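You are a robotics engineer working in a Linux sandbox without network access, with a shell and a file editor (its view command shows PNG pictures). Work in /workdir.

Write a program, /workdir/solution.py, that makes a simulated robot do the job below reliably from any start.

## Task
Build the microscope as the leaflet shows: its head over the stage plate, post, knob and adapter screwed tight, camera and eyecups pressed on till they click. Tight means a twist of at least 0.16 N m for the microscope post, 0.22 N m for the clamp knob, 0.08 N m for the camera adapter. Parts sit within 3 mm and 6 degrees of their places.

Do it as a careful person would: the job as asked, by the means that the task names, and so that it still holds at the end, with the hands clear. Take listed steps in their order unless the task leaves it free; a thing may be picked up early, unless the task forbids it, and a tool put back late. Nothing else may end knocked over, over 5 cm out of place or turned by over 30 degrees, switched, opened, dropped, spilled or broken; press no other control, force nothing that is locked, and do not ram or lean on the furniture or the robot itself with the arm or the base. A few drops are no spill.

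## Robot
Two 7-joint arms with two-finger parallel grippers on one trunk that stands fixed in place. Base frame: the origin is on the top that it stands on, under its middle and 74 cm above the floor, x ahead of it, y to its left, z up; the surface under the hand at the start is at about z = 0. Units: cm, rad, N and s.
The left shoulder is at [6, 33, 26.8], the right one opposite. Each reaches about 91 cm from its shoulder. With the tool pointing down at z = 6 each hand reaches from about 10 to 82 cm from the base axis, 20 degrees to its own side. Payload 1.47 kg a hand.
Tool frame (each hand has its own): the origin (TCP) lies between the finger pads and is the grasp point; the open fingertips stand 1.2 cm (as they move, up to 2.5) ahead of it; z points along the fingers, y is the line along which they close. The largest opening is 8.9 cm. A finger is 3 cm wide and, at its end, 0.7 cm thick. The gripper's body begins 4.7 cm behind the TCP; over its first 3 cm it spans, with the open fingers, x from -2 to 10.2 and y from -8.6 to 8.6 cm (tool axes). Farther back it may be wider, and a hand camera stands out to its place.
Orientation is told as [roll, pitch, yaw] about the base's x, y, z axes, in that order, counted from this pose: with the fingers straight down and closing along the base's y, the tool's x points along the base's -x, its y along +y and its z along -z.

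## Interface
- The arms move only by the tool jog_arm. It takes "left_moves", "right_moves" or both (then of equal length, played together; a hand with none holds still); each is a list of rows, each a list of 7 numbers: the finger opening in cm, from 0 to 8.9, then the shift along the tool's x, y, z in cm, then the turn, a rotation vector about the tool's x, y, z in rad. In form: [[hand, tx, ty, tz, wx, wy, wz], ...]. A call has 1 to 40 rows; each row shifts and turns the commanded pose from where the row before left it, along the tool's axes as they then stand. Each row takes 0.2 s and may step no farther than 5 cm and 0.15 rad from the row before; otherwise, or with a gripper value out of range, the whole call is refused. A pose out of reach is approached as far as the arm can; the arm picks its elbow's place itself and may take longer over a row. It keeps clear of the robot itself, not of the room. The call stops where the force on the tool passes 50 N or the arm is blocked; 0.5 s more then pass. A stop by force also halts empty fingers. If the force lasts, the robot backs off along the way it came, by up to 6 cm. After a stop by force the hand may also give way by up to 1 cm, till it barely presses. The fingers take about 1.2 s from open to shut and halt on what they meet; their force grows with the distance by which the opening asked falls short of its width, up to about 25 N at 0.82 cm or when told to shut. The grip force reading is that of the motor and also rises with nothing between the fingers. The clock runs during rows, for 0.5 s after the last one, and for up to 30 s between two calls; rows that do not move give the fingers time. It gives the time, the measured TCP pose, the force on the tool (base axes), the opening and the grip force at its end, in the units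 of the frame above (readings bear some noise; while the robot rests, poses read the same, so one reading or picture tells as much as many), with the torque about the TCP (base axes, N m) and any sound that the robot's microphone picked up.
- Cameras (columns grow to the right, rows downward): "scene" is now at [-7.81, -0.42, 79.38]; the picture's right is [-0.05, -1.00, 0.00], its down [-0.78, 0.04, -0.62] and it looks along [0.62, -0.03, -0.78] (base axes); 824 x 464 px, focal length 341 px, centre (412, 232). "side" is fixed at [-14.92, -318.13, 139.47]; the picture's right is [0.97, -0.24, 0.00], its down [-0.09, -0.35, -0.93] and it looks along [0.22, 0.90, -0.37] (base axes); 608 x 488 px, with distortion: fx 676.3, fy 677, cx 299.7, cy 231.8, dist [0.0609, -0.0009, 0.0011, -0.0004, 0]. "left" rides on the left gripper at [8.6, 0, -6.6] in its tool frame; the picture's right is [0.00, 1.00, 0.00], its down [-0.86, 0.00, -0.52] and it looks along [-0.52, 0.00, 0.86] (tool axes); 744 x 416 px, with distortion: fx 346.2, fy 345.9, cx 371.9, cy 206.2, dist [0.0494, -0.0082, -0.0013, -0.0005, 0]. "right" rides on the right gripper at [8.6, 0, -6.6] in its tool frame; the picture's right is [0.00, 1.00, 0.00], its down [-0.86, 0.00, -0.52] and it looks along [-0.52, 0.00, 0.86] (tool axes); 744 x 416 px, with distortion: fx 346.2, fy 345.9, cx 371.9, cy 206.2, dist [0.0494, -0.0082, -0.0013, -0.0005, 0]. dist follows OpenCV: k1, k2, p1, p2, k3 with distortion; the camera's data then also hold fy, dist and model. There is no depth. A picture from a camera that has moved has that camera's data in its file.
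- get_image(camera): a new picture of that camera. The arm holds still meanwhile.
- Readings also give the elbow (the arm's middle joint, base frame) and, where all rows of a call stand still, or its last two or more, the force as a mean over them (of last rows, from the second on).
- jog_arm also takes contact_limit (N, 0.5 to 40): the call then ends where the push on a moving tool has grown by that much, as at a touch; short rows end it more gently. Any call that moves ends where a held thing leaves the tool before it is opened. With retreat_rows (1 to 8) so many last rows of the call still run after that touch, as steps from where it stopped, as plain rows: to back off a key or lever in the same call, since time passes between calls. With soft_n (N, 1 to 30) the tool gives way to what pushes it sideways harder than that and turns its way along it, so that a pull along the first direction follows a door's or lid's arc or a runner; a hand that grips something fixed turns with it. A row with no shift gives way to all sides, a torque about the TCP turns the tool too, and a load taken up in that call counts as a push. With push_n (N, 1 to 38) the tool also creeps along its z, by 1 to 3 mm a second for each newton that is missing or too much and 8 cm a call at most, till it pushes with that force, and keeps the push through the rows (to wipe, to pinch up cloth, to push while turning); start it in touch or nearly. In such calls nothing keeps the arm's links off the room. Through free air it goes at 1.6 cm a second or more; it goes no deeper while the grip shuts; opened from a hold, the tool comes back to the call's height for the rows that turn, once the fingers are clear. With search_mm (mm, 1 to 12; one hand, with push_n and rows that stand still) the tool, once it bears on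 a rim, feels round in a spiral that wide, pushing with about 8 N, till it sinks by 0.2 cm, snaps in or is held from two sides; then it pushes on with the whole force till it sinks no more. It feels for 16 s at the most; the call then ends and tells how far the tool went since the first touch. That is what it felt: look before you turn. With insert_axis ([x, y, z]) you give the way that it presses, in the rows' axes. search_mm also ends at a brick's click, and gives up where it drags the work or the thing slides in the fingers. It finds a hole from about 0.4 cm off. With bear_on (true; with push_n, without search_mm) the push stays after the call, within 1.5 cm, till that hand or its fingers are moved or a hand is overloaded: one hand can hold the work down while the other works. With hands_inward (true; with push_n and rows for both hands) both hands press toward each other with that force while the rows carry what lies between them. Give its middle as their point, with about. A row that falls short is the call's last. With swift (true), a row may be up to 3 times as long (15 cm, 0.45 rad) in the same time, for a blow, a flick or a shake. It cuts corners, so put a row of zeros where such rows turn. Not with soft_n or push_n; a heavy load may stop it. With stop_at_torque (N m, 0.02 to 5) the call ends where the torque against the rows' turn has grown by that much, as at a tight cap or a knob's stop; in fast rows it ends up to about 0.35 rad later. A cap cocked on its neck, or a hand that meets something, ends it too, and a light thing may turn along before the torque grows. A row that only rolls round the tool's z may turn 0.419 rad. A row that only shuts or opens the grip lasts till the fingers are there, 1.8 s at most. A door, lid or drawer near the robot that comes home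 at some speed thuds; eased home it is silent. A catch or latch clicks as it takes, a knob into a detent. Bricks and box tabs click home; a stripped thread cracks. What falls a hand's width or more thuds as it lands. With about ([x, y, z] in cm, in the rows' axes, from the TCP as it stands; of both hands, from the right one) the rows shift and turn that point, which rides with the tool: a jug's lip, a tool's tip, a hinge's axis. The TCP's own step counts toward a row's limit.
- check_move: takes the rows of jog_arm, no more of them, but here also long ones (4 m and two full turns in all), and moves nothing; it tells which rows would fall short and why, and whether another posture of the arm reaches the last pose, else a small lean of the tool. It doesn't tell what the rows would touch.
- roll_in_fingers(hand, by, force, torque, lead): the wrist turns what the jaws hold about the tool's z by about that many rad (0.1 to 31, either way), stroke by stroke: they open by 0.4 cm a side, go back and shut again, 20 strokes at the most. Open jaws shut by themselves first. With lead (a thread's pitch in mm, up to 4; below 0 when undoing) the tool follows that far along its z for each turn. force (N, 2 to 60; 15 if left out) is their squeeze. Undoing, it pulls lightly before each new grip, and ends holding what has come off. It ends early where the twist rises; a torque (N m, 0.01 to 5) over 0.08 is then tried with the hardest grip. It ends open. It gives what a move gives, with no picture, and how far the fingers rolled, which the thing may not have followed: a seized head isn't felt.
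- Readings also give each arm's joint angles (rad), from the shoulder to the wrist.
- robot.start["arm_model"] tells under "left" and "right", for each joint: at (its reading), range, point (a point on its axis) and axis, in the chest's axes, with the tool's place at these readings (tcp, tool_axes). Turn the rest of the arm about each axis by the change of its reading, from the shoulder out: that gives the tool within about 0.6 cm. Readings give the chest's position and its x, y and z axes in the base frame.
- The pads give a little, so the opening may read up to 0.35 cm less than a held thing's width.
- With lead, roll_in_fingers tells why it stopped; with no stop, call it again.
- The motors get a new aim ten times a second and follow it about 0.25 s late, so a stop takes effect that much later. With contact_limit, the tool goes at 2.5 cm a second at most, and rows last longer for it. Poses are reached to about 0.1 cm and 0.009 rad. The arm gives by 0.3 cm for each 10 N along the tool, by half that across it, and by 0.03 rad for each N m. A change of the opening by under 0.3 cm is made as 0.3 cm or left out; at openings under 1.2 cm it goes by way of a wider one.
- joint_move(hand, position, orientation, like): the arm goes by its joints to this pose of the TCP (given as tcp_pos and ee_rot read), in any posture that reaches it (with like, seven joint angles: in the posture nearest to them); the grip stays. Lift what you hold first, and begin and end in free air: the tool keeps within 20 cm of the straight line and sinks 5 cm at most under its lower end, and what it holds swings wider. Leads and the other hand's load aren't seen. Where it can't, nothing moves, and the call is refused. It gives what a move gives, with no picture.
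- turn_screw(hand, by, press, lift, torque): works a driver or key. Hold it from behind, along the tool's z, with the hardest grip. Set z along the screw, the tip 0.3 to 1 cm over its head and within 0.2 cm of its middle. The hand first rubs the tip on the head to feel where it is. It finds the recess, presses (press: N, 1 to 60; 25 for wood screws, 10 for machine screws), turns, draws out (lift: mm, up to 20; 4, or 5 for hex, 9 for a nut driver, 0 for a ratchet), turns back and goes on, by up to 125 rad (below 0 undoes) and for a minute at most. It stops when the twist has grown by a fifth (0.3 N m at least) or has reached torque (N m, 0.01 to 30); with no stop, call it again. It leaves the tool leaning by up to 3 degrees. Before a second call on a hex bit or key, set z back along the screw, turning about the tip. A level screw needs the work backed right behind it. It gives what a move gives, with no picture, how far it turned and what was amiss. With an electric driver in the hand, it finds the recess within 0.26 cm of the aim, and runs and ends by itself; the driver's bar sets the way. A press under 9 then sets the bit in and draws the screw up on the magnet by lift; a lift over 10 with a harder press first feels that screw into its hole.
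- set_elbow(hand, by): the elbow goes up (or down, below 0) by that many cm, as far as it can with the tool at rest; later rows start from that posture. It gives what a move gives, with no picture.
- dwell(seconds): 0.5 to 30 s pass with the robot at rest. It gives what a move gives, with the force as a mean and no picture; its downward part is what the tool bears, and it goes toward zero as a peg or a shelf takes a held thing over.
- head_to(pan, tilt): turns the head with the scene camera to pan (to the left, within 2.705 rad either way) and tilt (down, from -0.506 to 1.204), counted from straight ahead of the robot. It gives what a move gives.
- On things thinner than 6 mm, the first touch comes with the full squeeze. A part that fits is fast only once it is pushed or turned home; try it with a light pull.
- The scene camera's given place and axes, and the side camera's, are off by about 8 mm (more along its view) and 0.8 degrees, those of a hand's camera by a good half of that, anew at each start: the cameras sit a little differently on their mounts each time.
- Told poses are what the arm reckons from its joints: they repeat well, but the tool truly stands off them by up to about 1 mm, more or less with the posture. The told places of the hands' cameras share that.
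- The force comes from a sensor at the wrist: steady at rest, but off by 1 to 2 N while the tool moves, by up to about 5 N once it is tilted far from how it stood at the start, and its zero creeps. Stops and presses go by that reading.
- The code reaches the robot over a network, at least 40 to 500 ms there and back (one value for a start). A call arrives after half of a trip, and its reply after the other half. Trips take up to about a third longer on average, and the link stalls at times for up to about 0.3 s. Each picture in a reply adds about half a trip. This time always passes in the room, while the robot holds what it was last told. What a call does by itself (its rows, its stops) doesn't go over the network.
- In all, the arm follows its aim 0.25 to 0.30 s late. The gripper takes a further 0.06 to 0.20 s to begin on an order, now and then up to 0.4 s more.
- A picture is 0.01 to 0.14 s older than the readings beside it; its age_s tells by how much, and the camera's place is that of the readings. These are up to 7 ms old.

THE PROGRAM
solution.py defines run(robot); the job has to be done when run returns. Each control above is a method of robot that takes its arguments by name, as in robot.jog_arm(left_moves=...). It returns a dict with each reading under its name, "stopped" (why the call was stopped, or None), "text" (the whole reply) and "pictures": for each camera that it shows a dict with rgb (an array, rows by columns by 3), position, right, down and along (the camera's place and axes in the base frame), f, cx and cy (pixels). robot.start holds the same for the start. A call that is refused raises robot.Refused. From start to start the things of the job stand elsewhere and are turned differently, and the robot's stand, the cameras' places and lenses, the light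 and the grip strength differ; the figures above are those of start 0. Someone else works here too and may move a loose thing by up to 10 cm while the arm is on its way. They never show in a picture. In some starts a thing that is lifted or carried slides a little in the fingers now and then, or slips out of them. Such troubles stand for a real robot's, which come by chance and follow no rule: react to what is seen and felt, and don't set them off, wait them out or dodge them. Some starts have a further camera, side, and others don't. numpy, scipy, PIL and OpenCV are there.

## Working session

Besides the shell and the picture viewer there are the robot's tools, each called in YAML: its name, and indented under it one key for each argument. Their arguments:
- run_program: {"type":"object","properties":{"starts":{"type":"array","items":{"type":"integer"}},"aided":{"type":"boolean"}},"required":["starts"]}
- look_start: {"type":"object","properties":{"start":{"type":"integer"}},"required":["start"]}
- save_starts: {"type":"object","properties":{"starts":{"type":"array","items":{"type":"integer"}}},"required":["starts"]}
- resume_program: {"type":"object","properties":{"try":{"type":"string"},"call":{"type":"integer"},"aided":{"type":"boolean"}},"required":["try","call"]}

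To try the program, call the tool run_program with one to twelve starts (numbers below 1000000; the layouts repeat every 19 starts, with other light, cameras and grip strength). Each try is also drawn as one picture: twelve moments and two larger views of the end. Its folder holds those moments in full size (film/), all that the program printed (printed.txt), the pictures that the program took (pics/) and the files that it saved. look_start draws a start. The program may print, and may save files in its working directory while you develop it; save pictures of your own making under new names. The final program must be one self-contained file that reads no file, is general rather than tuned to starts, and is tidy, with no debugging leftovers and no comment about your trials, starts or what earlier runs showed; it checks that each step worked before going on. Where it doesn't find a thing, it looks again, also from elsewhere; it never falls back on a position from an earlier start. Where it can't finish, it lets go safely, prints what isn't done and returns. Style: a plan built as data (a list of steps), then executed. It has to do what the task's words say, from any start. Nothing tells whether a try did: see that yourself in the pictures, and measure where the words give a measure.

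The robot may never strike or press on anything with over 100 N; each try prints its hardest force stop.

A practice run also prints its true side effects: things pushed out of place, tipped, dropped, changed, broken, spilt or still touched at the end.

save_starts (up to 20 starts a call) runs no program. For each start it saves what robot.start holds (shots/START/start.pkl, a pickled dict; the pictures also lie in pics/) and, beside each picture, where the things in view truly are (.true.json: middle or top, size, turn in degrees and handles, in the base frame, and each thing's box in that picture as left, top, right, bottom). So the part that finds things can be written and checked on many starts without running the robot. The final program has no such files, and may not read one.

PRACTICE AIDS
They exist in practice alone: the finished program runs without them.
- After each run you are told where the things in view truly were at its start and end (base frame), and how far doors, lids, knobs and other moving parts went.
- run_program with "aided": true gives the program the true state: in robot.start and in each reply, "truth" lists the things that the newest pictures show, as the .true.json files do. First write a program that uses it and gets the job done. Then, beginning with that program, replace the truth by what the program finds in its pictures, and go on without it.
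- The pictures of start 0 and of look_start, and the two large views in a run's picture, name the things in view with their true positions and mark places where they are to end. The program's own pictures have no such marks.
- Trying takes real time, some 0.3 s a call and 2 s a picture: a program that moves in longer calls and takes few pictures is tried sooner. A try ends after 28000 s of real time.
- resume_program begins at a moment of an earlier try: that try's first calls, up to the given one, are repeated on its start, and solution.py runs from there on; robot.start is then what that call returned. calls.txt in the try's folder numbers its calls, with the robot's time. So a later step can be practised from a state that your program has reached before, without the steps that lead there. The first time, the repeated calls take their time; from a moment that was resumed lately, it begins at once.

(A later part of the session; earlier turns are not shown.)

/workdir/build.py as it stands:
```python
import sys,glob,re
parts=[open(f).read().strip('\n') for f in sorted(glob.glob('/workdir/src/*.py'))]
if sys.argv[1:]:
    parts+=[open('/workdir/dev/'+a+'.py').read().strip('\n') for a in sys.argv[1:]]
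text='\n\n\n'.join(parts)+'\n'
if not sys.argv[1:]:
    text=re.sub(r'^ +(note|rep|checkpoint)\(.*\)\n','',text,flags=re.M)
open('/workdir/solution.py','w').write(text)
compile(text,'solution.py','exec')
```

```bash
cd /workdir; du -sh runs /tmp 2>/dev/null
```

```text
3.4G	runs
2.0M	/tmp
```

```bash
cd /workdir && for s in 77 80 85 86 88 89; do echo == $s; ls -la runs/032_start$s | head -20; tail -3 runs/032_start$s/calls.txt 2>/dev/null; tail -5 runs/032_start$s/printed.txt 2>/dev/null; done; ls -la runs/032_start76
```

```text
== 77
total 140
drwxr-xr-x  4 agent agent   4096 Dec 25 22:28 .
drwxr-xr-x 84 agent agent   4096 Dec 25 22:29 ..
drwxr-xr-x  2 agent agent   4096 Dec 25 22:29 .link
drwxr-xr-x  2 agent agent   4096 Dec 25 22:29 pics
-rw-r--r--  1 agent agent      0 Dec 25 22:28 printed.txt
-rw-r--r--  1 agent agent 126691 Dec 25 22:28 solution.py
== 80
total 140
drwxr-xr-x  4 agent agent   4096 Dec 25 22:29 .
drwxr-xr-x 84 agent agent   4096 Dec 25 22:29 ..
drwxr-xr-x  2 agent agent   4096 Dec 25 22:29 .link
drwxr-xr-x  2 agent agent   4096 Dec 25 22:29 pics
-rw-r--r--  1 agent agent      0 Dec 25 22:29 printed.txt
-rw-r--r--  1 agent agent 126691 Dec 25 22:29 solution.py
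== 85
total 140
drwxr-xr-x  4 agent agent   4096 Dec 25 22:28 .
drwxr-xr-x 84 agent agent   4096 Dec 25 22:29 ..
drwxr-xr-x  2 agent agent   4096 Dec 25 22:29 .link
drwxr-xr-x  2 agent agent   4096 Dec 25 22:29 pics
-rw-r--r--  1 agent agent      0 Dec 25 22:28 printed.txt
-rw-r--r--  1 agent agent 126691 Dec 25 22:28 solution.py
== 86
total 140
drwxr-xr-x  4 agent agent   4096 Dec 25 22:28 .
drwxr-xr-x 84 agent agent   4096 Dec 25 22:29 ..
drwxr-xr-x  2 agent agent   4096 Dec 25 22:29 .link
drwxr-xr-x  2 agent agent   4096 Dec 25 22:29 pics
-rw-r--r--  1 agent agent      0 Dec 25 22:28 printed.txt
-rw-r--r--  1 agent agent 126691 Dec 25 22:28 solution.py
== 88
total 140
drwxr-xr-x  4 agent agent   4096 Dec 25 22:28 .
drwxr-xr-x 84 agent agent   4096 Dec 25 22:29 ..
drwxr-xr-x  2 agent agent   4096 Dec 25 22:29 .link
drwxr-xr-x  2 agent agent   4096 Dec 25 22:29 pics
-rw-r--r--  1 agent agent      0 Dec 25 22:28 printed.txt
-rw-r--r--  1 agent agent 126691 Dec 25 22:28 solution.py
== 89
total 140
drwxr-xr-x  4 agent agent   4096 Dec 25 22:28 .
drwxr-xr-x 84 agent agent   4096 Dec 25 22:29 ..
drwxr-xr-x  2 agent agent   4096 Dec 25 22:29 .link
drwxr-xr-x  2 agent agent   4096 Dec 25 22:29 pics
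-rw-r--r--  1 agent agent      0 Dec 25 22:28 printed.txt
-rw-r--r--  1 agent agent 126691 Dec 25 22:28 solution.py
total 4252
drwxr-xr-x  4 agent agent    4096 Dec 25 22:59 .
drwxr-xr-x 84 agent agent    4096 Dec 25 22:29 ..
-rw-r--r--  1 agent agent   13191 Jan  1  1970 calls.txt
-rw-r--r--  1 agent agent  234474 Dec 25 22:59 check.pkl
drwxr-xr-x  2 agent agent    4096 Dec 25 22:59 film
-rw-r--r--  1 agent agent 1512442 Jan  1  1970 film.png
-rw-r--r--  1 agent agent 2390992 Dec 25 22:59 log.pkl
-rw-r--r--  1 agent agent   23563 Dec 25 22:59 notes.txt
drwxr-xr-x  2 agent agent   20480 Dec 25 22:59 pics
-rw-r--r--  1 agent agent      33 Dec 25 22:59 printed.txt
-rw-r--r--  1 agent agent  126691 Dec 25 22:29 solution.py
```

```bash
cd /workdir && python3 build.py && python3 dev/lint.py; wc solution.py; grep -n 'open(\|pickle\|truth\|import ' solution.py; md5sum solution.py; python3 -c "
for s in range(96,130): print(s, s%19, end='; ')"
```

```text
unused global _
UNDEFINED move {'stride'}
2443 lines; 0 over 120
  2442  15327 121542 solution.py
6:import math
7:from contextlib import contextmanager, suppress
8:from dataclasses import dataclass, field
9:from functools import cache
10:from itertools import islice, product
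12:import cv2
13:import numpy as np
14:from scipy.sparse.csgraph import shortest_path
15:from scipy.spatial import ConvexHull
16:from scipy.spatial.transform import Rotation
4f1e3e9f4c6b8812589a44cc7fd1d457  solution.py
96 1; 97 2; 98 3; 99 4; 100 5; 101 6; 102 7; 103 8; 104 9; 105 10; 106 11; 107 12; 108 13; 109 14; 110 15; 111 16; 112 17; 113 18; 114 0; 115 1; 116 2; 117 3; 118 4; 119 5; 120 6; 121 7; 122 8; 123 9; 124 10; 125 11; 126 12; 127 13; 128 14; 129 15; 
```

run_program:
  starts: [115,118,123,124,126,127]
  aided: false

```text
start 115: the program ran to its end; ended at 1452 s after 657 calls; force stops 0; side effects: none; picture: runs/033_start115/film.png
truly, at the start (base frame, cm): stage plate middle [42.6, 41.4, 1.1], turned -178.0 degrees; spot lamp middle [70.0, -15.4, 0.8], turned -66.0 degrees; spot lamp middle [56.5, -11.7, 1.5], turned -142.0 degrees; spacer sleeve middle [60.3, -2.1, 6.2], turned -84.0 degrees; focus arm middle [45.9, -3.5, 3.7], turned 90.0 degrees; microscope head middle [43.9, -17.4, 6.6], turned 76.0 degrees; eyepiece middle [41.5, 31.5, 3.2], turned 90.0 degrees; eyepiece middle [48.0, 31.5, 3.2], turned 90.0 degrees; microscope post middle [51.3, 25.1, 2.4], turned 90.0 degrees; clamp knob middle [50.2, 52.4, 1.0], turned -83.0 degrees; eyecup middle [54.7, 31.5, 1.5], turned 90.0 degrees; eyecup middle [62.2, 32.2, 1.5], turned -11.0 degrees; camera adapter middle [60.7, 45.4, 2.3], turned -131.0 degrees; microscope camera middle [69.7, 23.0, 1.9], turned -49.0 degrees; microscope leaflet middle [21.7, 1.9, 13.3], turned 96.0 degrees; microscope base middle [51.5, 12.0, 2.2], turned 90.0 degrees
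truly, at the end (base frame, cm): stage plate middle [52.1, 11.9, 2.7], turned 137.0 degrees; spot lamp middle [52.1, 16.9, 6.1], turned -90.0 degrees; spot lamp middle [52.0, 7.0, 6.1], turned 90.0 degrees; spacer sleeve middle [43.7, 12.0, 7.8], turned 20.0 degrees; focus arm middle [48.5, 12.1, 16.3], turned 91.0 degrees; microscope head middle [54.2, 12.1, 17.0], turned 89.0 degrees; eyepiece middle [59.4, 15.1, 22.3], turned 66.0 degrees; eyepiece middle [59.2, 8.9, 22.3], turned 42.0 degrees; microscope post middle [43.6, 12.0, 11.4], turned 147.0 degrees; clamp knob middle [43.6, 12.0, 20.2], turned -161.0 degrees; eyecup middle [61.2, 15.1, 24.2], turned 76.0 degrees; eyecup middle [61.1, 8.9, 24.2], turned 0.0 degrees; camera adapter middle [52.0, 12.1, 21.8], turned -87.0 degrees; microscope camera middle [52.0, 12.1, 24.8], turned -80.0 degrees
The microscope is built.

start 118: the program ran to its end; ended at 262 s after 132 calls; force stops 0; side effects: none; picture: runs/033_start118/film.png
truly, at the start (base frame, cm): stage plate middle [45.2, 32.5, 1.1], turned 130.0 degrees; spot lamp middle [56.4, -23.5, 1.5], turned -53.0 degrees; spot lamp middle [65.9, -3.7, 1.5], turned -39.0 degrees; spacer sleeve middle [60.6, -13.8, 6.2], turned 102.0 degrees; focus arm middle [45.9, -13.5, 3.7], turned 90.0 degrees; microscope head middle [45.2, -24.2, 6.6], turned 90.0 degrees; eyepiece middle [41.5, 21.5, 3.2], turned 90.0 degrees; eyepiece middle [48.0, 21.5, 3.2], turned 90.0 degrees; microscope post middle [51.3, 15.1, 2.4], turned 90.0 degrees; clamp knob middle [67.1, 22.1, 1.4], turned 10.0 degrees; eyecup middle [54.7, 21.5, 1.5], turned 90.0 degrees; eyecup middle [61.5, 21.5, 1.5], turned 90.0 degrees; camera adapter middle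 [68.8, 13.1, 1.9], turned -106.0 degrees; microscope camera middle [53.1, 35.4, 2.3], turned -84.0 degrees; microscope leaflet middle [20.7, 3.4, 13.3], turned 82.0 degrees; microscope base middle [51.5, 2.0, 2.2], turned 90.0 degrees
truly, at the end (base frame, cm): stage plate middle [52.1, 1.9, 2.7], turned 4.0 degrees; spot lamp middle [40.7, -41.5, 0.8], turned -122.0 degrees; spot lamp middle [65.9, -3.7, 1.5], turned -39.0 degrees; spacer sleeve middle [60.6, -13.8, 6.2], turned 102.0 degrees; focus arm middle [45.9, -13.5, 3.7], turned 90.0 degrees; microscope head middle [51.9, -33.5, 4.6], turned -136.0 degrees; eyepiece middle [41.5, 21.5, 3.2], turned 90.0 degrees; eyepiece middle [47.5, 18.6, 2.3], turned 179.0 degrees; microscope post middle [51.3, 14.8, 2.4], turned 90.0 degrees; clamp knob middle [67.1, 22.1, 1.4], turned 11.0 degrees; eyecup middle [54.7, 21.5, 1.5], turned 90.0 degrees; eyecup middle [61.5, 21.5, 1.5], turned 90.0 degrees; camera adapter middle [68.8, 13.1, 1.9], turned -106.0 degrees; microscope camera middle [53.1, 35.4, 2.3], turned -84.0 degrees
left lamp: the right hand finds no way aside.
Not done: left lamp, right lamp, post, sleeve, focus arm, clamp knob, focus arm over the stage, head, camera adapter, camera, left eyepiece, right eyepiece, head straight, left eyecup, right eyecup, head straight at the end.

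start 123: the program ran to its end; ended at 2105 s after 818 calls; force stops 0; side effects: ms cup1 on the floor; picture: runs/033_start123/film.png
truly, at the start (base frame, cm): stage plate middle [33.1, 35.9, 0.8], turned -29.0 degrees; spot lamp middle [62.3, -3.3, 1.2], turned 87.0 degrees; spot lamp middle [62.2, -24.5, 1.3], turned -37.0 degrees; spacer sleeve middle [56.3, -15.8, 6.2], turned 87.0 degrees; focus arm middle [40.9, -13.5, 3.7], turned 90.0 degrees; microscope head middle [40.2, -24.2, 6.6], turned 90.0 degrees; eyepiece middle [36.5, 21.5, 3.2], turned 90.0 degrees; eyepiece middle [42.7, 20.2, 3.2], turned -42.0 degrees; microscope post middle [46.2, 15.2, 2.4], turned 90.0 degrees; clamp knob middle [64.9, 7.5, 1.0], turned 138.0 degrees; eyecup middle [49.7, 21.5, 1.5], turned 90.0 degrees; eyecup middle [56.5, 21.5, 1.5], turned 90.0 degrees; camera adapter middle [54.6, 40.2, 1.9], turned 163.0 degrees; microscope camera middle [37.3, 26.9, 2.6], turned 17.0 degrees; microscope leaflet middle [19.6, -5.6, 13.3], turned 89.0 degrees; microscope base middle [46.5, 2.0, 2.2], turned 90.0 degrees
truly, at the end (base frame, cm): stage plate middle [47.1, 1.9, 2.7], turned -14.0 degrees; spot lamp middle [47.1, 6.9, 6.1], turned -90.0 degrees; spot lamp middle [47.1, -3.0, 6.1], turned 90.0 degrees; spacer sleeve middle [38.7, 2.0, 7.8], turned 86.0 degrees; focus arm middle [43.5, 2.0, 16.3], turned 90.0 degrees; microscope head middle [49.2, 2.1, 17.0], turned 90.0 degrees; eyepiece middle [54.4, -1.0, 22.3], turned -140.0 degrees; eyepiece middle [54.3, 5.2, 22.3], turned 147.0 degrees; microscope post middle [38.7, 2.0, 11.4], turned 76.0 degrees; clamp knob middle [38.7, 2.0, 20.2], turned 122.0 degrees; eyecup middle [56.2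, 5.2, 24.2], turned 110.0 degrees; eyecup middle [41.9, -37.6, -73.2], turned 67.0 degrees; camera adapter middle [47.0, 2.1, 21.8], turned 163.0 degrees; microscope camera middle [47.0, 2.1, 24.8], turned 0.0 degrees
right eyecup: the fingers missed the eyecup.
Not done: right eyecup, head straight at the end.

start 124: the program ran to its end; ended at 1351 s after 591 calls; force stops 0; side effects: none; picture: runs/033_start124/film.png
truly, at the start (base frame, cm): stage plate middle [35.6, 31.1, 0.9], turned -60.0 degrees; spot lamp middle [57.4, -28.9, 1.4], turned 161.0 degrees; spot lamp middle [67.3, -30.4, 1.2], turned 64.0 degrees; spacer sleeve middle [58.7, -11.9, 6.2], turned -166.0 degrees; focus arm middle [45.9, -13.5, 3.7], turned 90.0 degrees; microscope head middle [43.5, -25.0, 6.6], turned -168.0 degrees; eyepiece middle [41.5, 21.5, 3.2], turned 90.0 degrees; eyepiece middle [48.0, 21.5, 3.2], turned 90.0 degrees; microscope post middle [51.3, 15.1, 2.4], turned 90.0 degrees; clamp knob middle [68.3, 11.0, 1.0], turned -57.0 degrees; eyecup middle [54.7, 21.5, 1.5], turned 90.0 degrees; eyecup middle [61.5, 21.5, 1.5], turned 90.0 degrees; camera adapter middle [68.8, 3.1, 1.9], turned 107.0 degrees; microscope camera middle [52.3, 34.9, 2.4], turned -150.0 degrees; microscope base middle [51.5, 2.0, 2.2], turned 90.0 degrees; work tray middle [51.5, 2.0, 1.1], turned 90.0 degrees
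truly, at the end (base frame, cm): stage plate middle [52.0, 2.0, 2.7], turned -151.0 degrees; spot lamp middle [52.0, 6.9, 6.1], turned -90.0 degrees; spot lamp middle [52.0, -3.0, 6.1], turned 90.0 degrees; spacer sleeve middle [43.5, 2.0, 7.8], turned -121.0 degrees; focus arm middle [48.4, 1.9, 16.3], turned 89.0 degrees; microscope head middle [54.1, 1.9, 17.0], turned 91.0 degrees; eyepiece middle [59.3, -1.1, 22.3], turned 142.0 degrees; eyepiece middle [59.2, 5.1, 22.3], turned 155.0 degrees; microscope post middle [43.6, 1.9, 11.4], turned -140.0 degrees; clamp knob middle [43.6, 1.9, 20.2], turned -132.0 degrees; eyecup middle [61.0, 5.2, 24.2], turned 66.0 degrees; eyecup middle [61.2, -1.0, 24.2], turned 94.0 degrees; camera adapter middle [51.9, 1.9, 21.8], turned -88.0 degrees; microscope camera middle [51.9, 1.9, 24.8], turned 97.0 degrees
The microscope is built.

start 126: the program ran to its end; ended at 1452 s after 634 calls; force stops 0; side effects: none; picture: runs/033_start126/film.png
truly, at the start (base frame, cm): stage plate middle [50.8, 30.7, 0.8], turned 73.0 degrees; spot lamp middle [53.1, -29.0, 1.5], turned -57.0 degrees; spot lamp middle [67.5, -32.7, 1.4], turned -123.0 degrees; spacer sleeve middle [57.8, -16.8, 6.2], turned -39.0 degrees; focus arm middle [45.9, -18.5, 3.7], turned 90.0 degrees; microscope head middle [39.2, -32.6, 6.6], turned 151.0 degrees; eyepiece middle [41.5, 16.5, 3.2], turned 90.0 degrees; eyepiece middle [48.0, 16.5, 3.2], turned 90.0 degrees; microscope post middle [51.3, 10.1, 2.4], turned 90.0 degrees; clamp knob middle [55.2, 23.5, 1.7], turned 73.0 degrees; eyecup middle [54.7, 16.5, 1.5], turned 90.0 degrees; eyecup middle [61.5, 16.5, 1.5], turned 90.0 degrees; camera adapter middle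 [37.8, 22.9, 2.6], turned 51.0 degrees; microscope camera middle [69.9, 22.6, 1.9], turned -156.0 degrees; microscope leaflet middle [20.1, -0.4, 13.3], turned 80.0 degrees; microscope base middle [51.5, -3.0, 2.2], turned 90.0 degrees
truly, at the end (base frame, cm): stage plate middle [52.0, -3.0, 2.7], turned -48.0 degrees; spot lamp middle [52.0, 1.9, 6.1], turned -90.0 degrees; spot lamp middle [52.0, -8.0, 6.1], turned 90.0 degrees; spacer sleeve middle [43.6, -3.0, 7.8], turned -42.0 degrees; focus arm middle [48.5, -3.0, 16.3], turned 90.0 degrees; microscope head middle [54.2, -3.0, 17.0], turned 90.0 degrees; eyepiece middle [59.3, 0.2, 22.3], turned 52.0 degrees; eyepiece middle [59.4, -6.1, 22.3], turned 125.0 degrees; microscope post middle [43.6, -3.0, 11.4], turned 73.0 degrees; clamp knob middle [43.6, -3.0, 20.2], turned 41.0 degrees; eyecup middle [61.2, 0.2, 24.2], turned 90.0 degrees; eyecup middle [61.3, -6.1, 24.2], turned 70.0 degrees; camera adapter middle [52.0, -3.0, 21.8], turned 51.0 degrees; microscope camera middle [52.0, -3.0, 24.8], turned 160.0 degrees
The microscope is built.

start 127: the program ran to its end; ended at 1596 s after 602 calls; force stops 0; side effects: none; picture: runs/033_start127/film.png
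truly, at the start (base frame, cm): stage plate middle [37.9, 24.4, 1.0], turned 114.0 degrees; spot lamp middle [57.6, -34.5, 1.5], turned -174.0 degrees; spot lamp middle [67.6, -7.0, 0.8], turned 144.0 degrees; spacer sleeve middle [57.7, -23.8, 6.2], turned -125.0 degrees; focus arm middle [45.9, -23.5, 3.7], turned 90.0 degrees; microscope head middle [47.1, -36.5, 6.6], turned 90.0 degrees; eyepiece middle [42.4, 11.9, 3.2], turned 35.0 degrees; eyepiece middle [48.0, 11.5, 3.2], turned 90.0 degrees; microscope post middle [51.3, 5.1, 2.4], turned 90.0 degrees; clamp knob middle [50.8, 28.7, 1.0], turned 145.0 degrees; eyecup middle [54.7, 11.5, 1.5], turned 90.0 degrees; eyecup middle [61.5, 11.5, 1.5], turned 90.0 degrees; camera adapter middle [68.9, 16.0, 1.9], turned -141.0 degrees; microscope camera middle [61.0, 23.8, 2.6], turned 111.0 degrees; microscope base middle [51.5, -8.0, 2.2], turned 90.0 degrees; work tray middle [51.5, -8.0, 1.1], turned 90.0 degrees
truly, at the end (base frame, cm): stage plate middle [51.8, -8.1, 2.7], turned 55.0 degrees; spot lamp middle [51.8, -13.1, 6.1], turned 89.0 degrees; spot lamp middle [51.9, -3.2, 6.1], turned -91.0 degrees; spacer sleeve middle [43.4, -8.0, 7.8], turned -142.0 degrees; focus arm middle [48.3, -8.0, 16.3], turned 90.0 degrees; microscope head middle [54.0, -8.0, 17.0], turned 88.0 degrees; eyepiece middle [59.3, -5.1, 22.3], turned 91.0 degrees; eyepiece middle [59.0, -11.3, 22.3], turned 134.0 degrees; microscope post middle [43.4, -8.0, 11.4], turned 88.0 degrees; clamp knob middle [43.4, -8.0, 20.2], turned 122.0 degrees; eyecup middle [60.9, -11.4, 24.2], turned 115.0 degrees; eyecup middle [61.1, -5.2, 24.2], turned 79.0 degrees; camera adapter middle [51.8, -8.0, 21.8], turned -144.0 degrees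; microscope camera middle [51.8, -8.0, 24.8], turned 79.0 degrees
The microscope is built.
```

View /workdir/runs/033_start118/film.png

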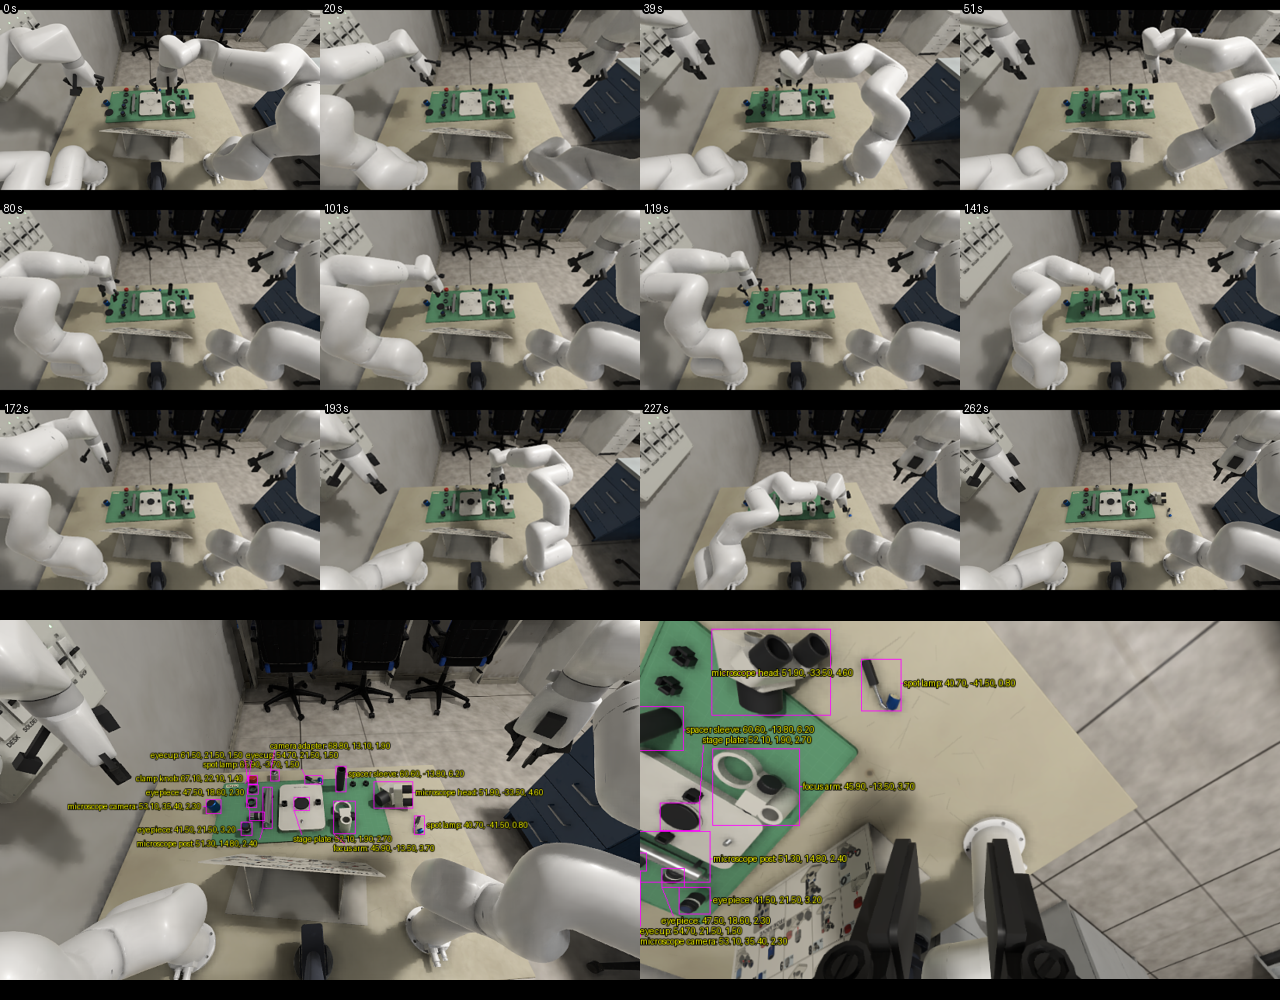

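```bash
cd /workdir && cat runs/033_start118/calls.txt | tail -95 | cut -c1-160; ls runs/033_start118/ runs/033_start118/film; ls runs/033_start118/pics | tail -20
```

```text
38 76.4 s get_image
39 80.0 s joint_move
40 80.1 s get_image
41 82.1 s jog_arm
42 84.3 s joint_move
43 84.4 s get_image
44 86.8 s jog_arm
45 89.1 s jog_arm
46 89.2 s get_image
47 91.4 s jog_arm
48 94.1 s jog_arm
49 94.2 s get_image
50 95.9 s joint_move
51 98.6 s jog_arm
52 100.9 s jog_arm
53 103.0 s jog_arm
54 106.5 s joint_move
55 106.6 s get_image
56 109.5 s joint_move
57 109.6 s get_image
58 112.7 s joint_move
59 112.8 s get_image
60 115.2 s joint_move
61 115.4 s get_image
62 118.9 s joint_move
63 119.1 s get_image
64 120.8 s jog_arm
65 123.1 s joint_move
66 123.3 s get_image
67 125.6 s jog_arm
68 127.9 s jog_arm
69 128.1 s get_image
70 130.2 s jog_arm
71 132.9 s jog_arm
72 133.0 s get_image
73 136.2 s joint_move
74 137.3 s joint_move
75 137.4 s get_image
76 139.4 s jog_arm
77 139.5 s get_image
78 141.2 s jog_arm
79 142.7 s jog_arm
80 143.9 s jog_arm
81 145.2 s jog_arm
82 147.1 s jog_arm
83 148.4 s joint_move
84 148.6 s get_image
85 151.1 s joint_move
86 151.2 s get_image
87 159.2 s joint_move
88 159.3 s get_image
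89 163.2 s joint_move
90 163.3 s get_image
91 172.1 s joint_move
92 174.5 s joint_move
93 177.4 s joint_move
94 177.5 s get_image
95 182.0 s joint_move
96 182.1 s get_image
97 189.2 s joint_move
98 191.1 s jog_arm
99 192.5 s joint_move
100 192.6 s get_image
101 194.9 s jog_arm
102 197.2 s jog_arm
103 197.3 s get_image
104 198.9 s jog_arm
105 201.7 s jog_arm
106 201.8 s get_image
107 203.6 s joint_move
108 205.4 s joint_move
109 205.6 s get_image
110 208.3 s jog_arm
111 210.5 s jog_arm
112 211.8 s jog_arm
113 213.1 s jog_arm
114 215.0 s jog_arm
115 217.4 s joint_move
116 220.2 s joint_move
117 222.6 s joint_move
118 224.5 s joint_move
119 224.6 s get_image
120 225.0 s get_image
121 226.6 s joint_move
122 228.3 s jog_arm
123 234.2 s joint_move
124 236.2 s joint_move
125 238.3 s joint_move
126 238.5 s get_image
127 240.5 s jog_arm
128 242.0 s jog_arm
129 257.9 s joint_move
130 259.8 s joint_move
131 261.1 s joint_move
132 262.1 s joint_move
runs/033_start118/:
calls.txt
film
film.png
pics
printed.txt
solution.py

runs/033_start118/film:
00_0s.png
01_20s.png
02_39s.png
03_51s.png
04_80s.png
05_101s.png
06_119s.png
07_141s.png
08_172s.png
09_193s.png
10_227s.png
11_262s.png
112_left.json
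112_left.png
117_right.json
117_right.png
120_right.json
120_right.png
125_right.json
125_right.png
128_right.json
128_right.png
131_right.json
131_right.png
135_right.json
135_right.png
146_left.json
146_left.png
147_left.json
147_left.png
154_left.json
154_left.png
```

```bash
cd /workdir && cp solution.py /tmp/final_v8.py && python3 build.py rec && cat runs/033_start123/calls.txt | tail -130 | awk '{printf "%s %s %s; ", $1,$2,$4}'
```

```text
689 1649.2 joint_move; 690 1649.3 get_image; 691 1651.7 jog_arm; 692 1654.0 jog_arm; 693 1655.9 jog_arm; 694 1657.6 jog_arm; 695 1659.6 jog_arm; 696 1673.7 joint_move; 697 1673.9 get_image; 698 1676.0 joint_move; 699 1676.2 get_image; 700 1693.1 joint_move; 701 1693.3 get_image; 702 1695.7 jog_arm; 703 1697.9 jog_arm; 704 1699.6 jog_arm; 705 1701.1 jog_arm; 706 1703.1 jog_arm; 707 1716.6 joint_move; 708 1716.8 get_image; 709 1718.9 joint_move; 710 1719.1 get_image; 711 1731.2 joint_move; 712 1734.0 joint_move; 713 1734.2 get_image; 714 1736.6 jog_arm; 715 1739.1 jog_arm; 716 1740.8 jog_arm; 717 1742.5 jog_arm; 718 1744.5 jog_arm; 719 1753.3 joint_move; 720 1756.1 joint_move; 721 1757.5 joint_move; 722 1757.7 get_image; 723 1760.7 joint_move; 724 1761.9 joint_move; 725 1762.1 get_image; 726 1768.1 joint_move; 727 1771.0 joint_move; 728 1772.5 joint_move; 729 1772.7 get_image; 730 1774.9 joint_move; 731 1778.2 joint_move; 732 1778.4 get_image; 733 1782.8 joint_move; 734 1784.0 joint_move; 735 1784.2 get_image; 736 1787.3 jog_arm; 737 1789.8 jog_arm; 738 1791.3 jog_arm; 739 1793.0 jog_arm; 740 1795.1 jog_arm; 741 1797.6 joint_move; 742 1800.0 joint_move; 743 1802.5 joint_move; 744 1804.7 joint_move; 745 1804.9 get_image; 746 1807.2 joint_move; 747 1807.5 get_image; 748 1828.6 joint_move; 749 1828.8 get_image; 750 1831.2 jog_arm; 751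 1833.3 jog_arm; 752 1835.0 jog_arm; 753 1836.8 jog_arm; 754 1838.8 jog_arm; 755 1856.4 joint_move; 756 1856.6 get_image; 757 1858.6 joint_move; 758 1858.8 get_image; 759 1881.0 joint_move; 760 1881.2 get_image; 761 1883.8 jog_arm; 762 1886.3 jog_arm; 763 1888.0 jog_arm; 764 1889.8 jog_arm; 765 1891.7 jog_arm; 766 1906.6 joint_move; 767 1906.8 get_image; 768 1908.7 joint_move; 769 1908.9 get_image; 770 1920.2 joint_move; 771 1922.9 joint_move; 772 1923.1 get_image; 773 1925.5 jog_arm; 774 1927.9 jog_arm; 775 1929.7 jog_arm; 776 1931.4 jog_arm; 777 1933.3 jog_arm; 778 1943.6 joint_move; 779 1946.5 joint_move; 780 1946.7 get_image; 781 1949.4 joint_move; 782 1949.6 get_image; 783 1967.3 joint_move; 784 1967.5 get_image; 785 1970.0 jog_arm; 786 1972.2 jog_arm; 787 1973.9 jog_arm; 788 1975.6 jog_arm; 789 1977.6 jog_arm; 790 1992.3 joint_move; 791 1992.5 get_image; 792 1994.7 joint_move; 793 1994.9 get_image; 794 2013.8 joint_move; 795 2014.0 get_image; 796 2016.6 jog_arm; 797 2018.7 jog_arm; 798 2020.2 jog_arm; 799 2021.7 jog_arm; 800 2023.6 jog_arm; 801 2038.0 joint_move; 802 2038.3 get_image; 803 2041.1 joint_move; 804 2041.3 get_image; 805 2062.1 joint_move; 806 2065.5 joint_move; 807 2065.6 get_image; 808 2068.1 jog_arm; 809 2070.5 jog_arm; 810 2072.3 jog_arm; 811 2074.0 jog_arm; 812 2075.9 jog_arm; 813 2094.1 joint_move; 814 2095.5 joint_move; 815 2095.6 get_image; 816 2098.6 joint_move; 817 2098.8 get_image; 818 2104.9 joint_move; 
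```

View /workdir/runs/033_start123/film.png

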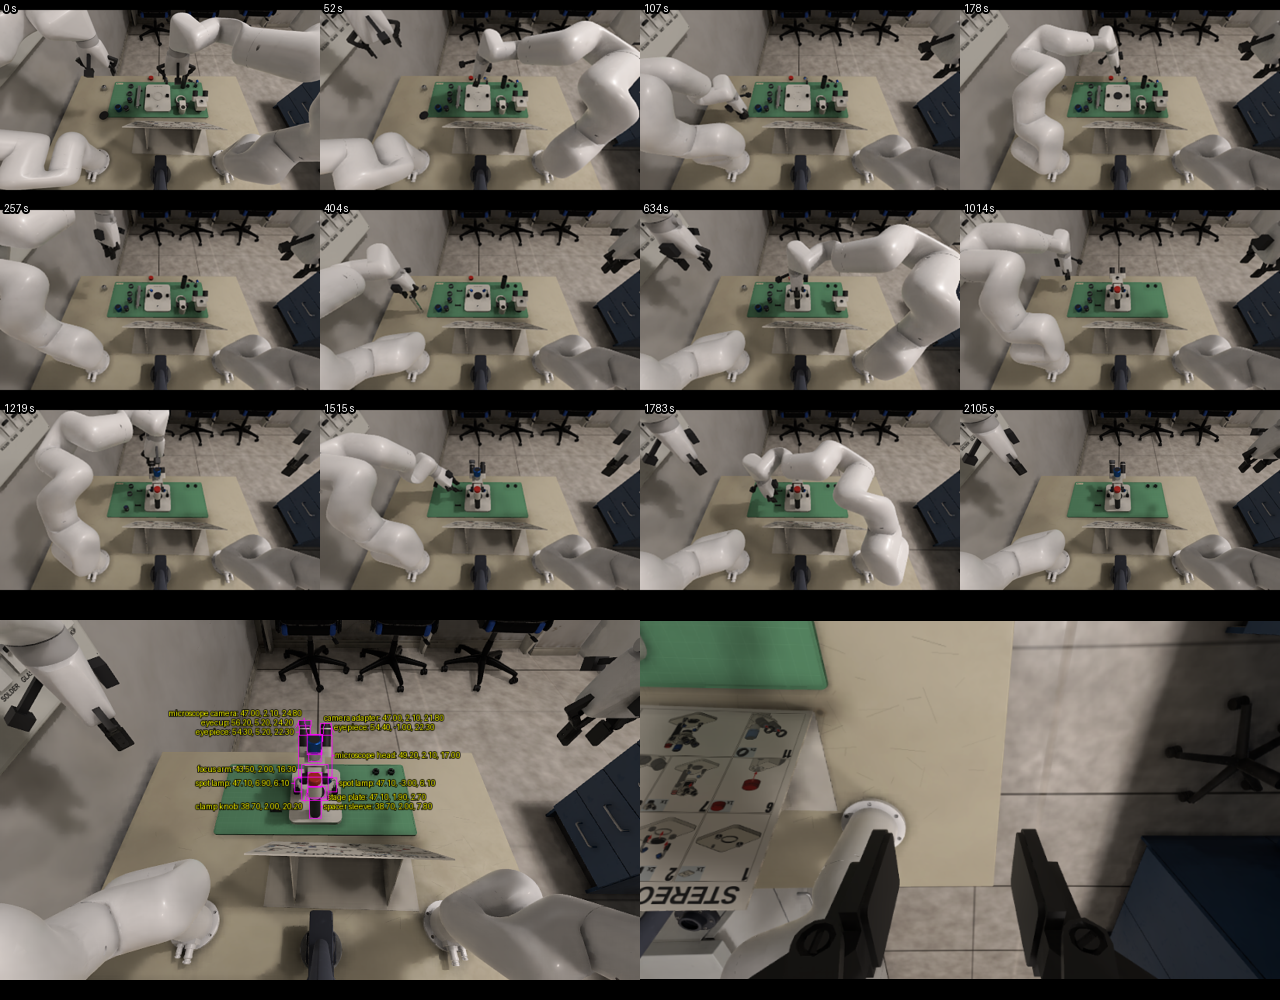

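run_program:
  starts: [118,123]
  aided: true

```text
start 118: the program ran to its end; ended at 305 s after 155 calls; force stops 0; side effects: none; picture: runs/034_start118/film.png
truly, at the start (base frame, cm): stage plate middle [45.2, 32.5, 1.1], turned 130.0 degrees; spot lamp middle [56.4, -23.5, 1.5], turned -53.0 degrees; spot lamp middle [65.9, -3.7, 1.5], turned -39.0 degrees; spacer sleeve middle [60.6, -13.8, 6.2], turned 102.0 degrees; focus arm middle [45.9, -13.5, 3.7], turned 90.0 degrees; microscope head middle [45.2, -24.2, 6.6], turned 90.0 degrees; eyepiece middle [41.5, 21.5, 3.2], turned 90.0 degrees; eyepiece middle [48.0, 21.5, 3.2], turned 90.0 degrees; microscope post middle [51.3, 15.1, 2.4], turned 90.0 degrees; clamp knob middle [67.1, 22.1, 1.4], turned 10.0 degrees; eyecup middle [54.7, 21.5, 1.5], turned 90.0 degrees; eyecup middle [61.5, 21.5, 1.5], turned 90.0 degrees; camera adapter middle [68.8, 13.1, 1.9], turned -106.0 degrees; microscope camera middle [53.1, 35.4, 2.3], turned -84.0 degrees; microscope leaflet middle [20.7, 3.4, 13.3], turned 82.0 degrees; microscope base middle [51.5, 2.0, 2.2], turned 90.0 degrees
truly, at the end (base frame, cm): stage plate middle [52.1, 2.0, 2.7], turned 100.0 degrees; spot lamp middle [39.1, -35.5, 0.8], turned -92.0 degrees; spot lamp middle [52.1, 6.9, 6.1], turned -90.0 degrees; spacer sleeve middle [60.6, -13.8, 6.2], turned 102.0 degrees; focus arm middle [45.9, -13.5, 3.7], turned 90.0 degrees; microscope head middle [45.2, -24.2, 6.6], turned 90.0 degrees; eyepiece middle [41.5, 21.5, 3.2], turned 90.0 degrees; eyepiece middle [48.0, 21.5, 3.2], turned 90.0 degrees; microscope post middle [51.3, 15.1, 2.4], turned 90.0 degrees; clamp knob middle [67.1, 22.1, 1.4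], turned 12.0 degrees; eyecup middle [54.7, 21.5, 1.5], turned 90.0 degrees; eyecup middle [61.5, 21.5, 1.5], turned 90.0 degrees; camera adapter middle [68.8, 13.1, 1.9], turned -106.0 degrees; microscope camera middle [53.1, 35.4, 2.3], turned -84.0 degrees
right lamp: the right hand finds no way aside.
Not done: right lamp, post, sleeve, focus arm, clamp knob, focus arm over the stage, head, camera adapter, camera, left eyepiece, right eyepiece, head straight, left eyecup, right eyecup, head straight at the end.
cpu 75

start 123: the program ran to its end; ended at 1377 s after 595 calls; force stops 0; side effects: none; picture: runs/034_start123/film.png
truly, at the start (base frame, cm): stage plate middle [33.1, 35.9, 0.8], turned -29.0 degrees; spot lamp middle [62.3, -3.3, 1.2], turned 87.0 degrees; spot lamp middle [62.2, -24.5, 1.3], turned -37.0 degrees; spacer sleeve middle [56.3, -15.8, 6.2], turned 87.0 degrees; focus arm middle [40.9, -13.5, 3.7], turned 90.0 degrees; microscope head middle [40.2, -24.2, 6.6], turned 90.0 degrees; eyepiece middle [36.5, 21.5, 3.2], turned 90.0 degrees; eyepiece middle [42.7, 20.2, 3.2], turned -42.0 degrees; microscope post middle [46.2, 15.2, 2.4], turned 90.0 degrees; clamp knob middle [64.9, 7.5, 1.0], turned 138.0 degrees; eyecup middle [49.7, 21.5, 1.5], turned 90.0 degrees; eyecup middle [56.5, 21.5, 1.5], turned 90.0 degrees; camera adapter middle [54.6, 40.2, 1.9], turned 163.0 degrees; microscope camera middle [37.3, 26.9, 2.6], turned 17.0 degrees; microscope leaflet middle [19.6, -5.6, 13.3], turned 89.0 degrees; microscope base middle [46.5, 2.0, 2.2], turned 90.0 degrees
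truly, at the end (base frame, cm): stage plate middle [46.9, 2.0, 2.7], turned 68.0 degrees; spot lamp middle [47.0, 6.9, 6.1], turned -90.0 degrees; spot lamp middle [47.0, -3.0, 6.1], turned 90.0 degrees; spacer sleeve middle [38.6, 2.0, 7.8], turned 85.0 degrees; focus arm middle [43.4, 2.0, 16.3], turned 90.0 degrees; microscope head middle [49.1, 2.0, 17.0], turned 89.0 degrees; eyepiece middle [54.2, -1.2, 22.3], turned -141.0 degrees; eyepiece middle [54.2, 5.0, 22.3], turned 79.0 degrees; microscope post middle [38.6, 2.0, 11.4], turned 74.0 degrees; clamp knob middle [38.6, 2.0, 20.2], turned 114.0 degrees; eyecup middle [56.1, -1.2, 24.2], turned 98.0 degrees; eyecup middle [56.1, 5.0, 24.2], turned 89.0 degrees; camera adapter middle [46.9, 2.0, 21.8], turned -137.0 degrees; microscope camera middle [46.9, 2.0, 24.8], turned 3.0 degrees
The microscope is built.
cpu 157
```

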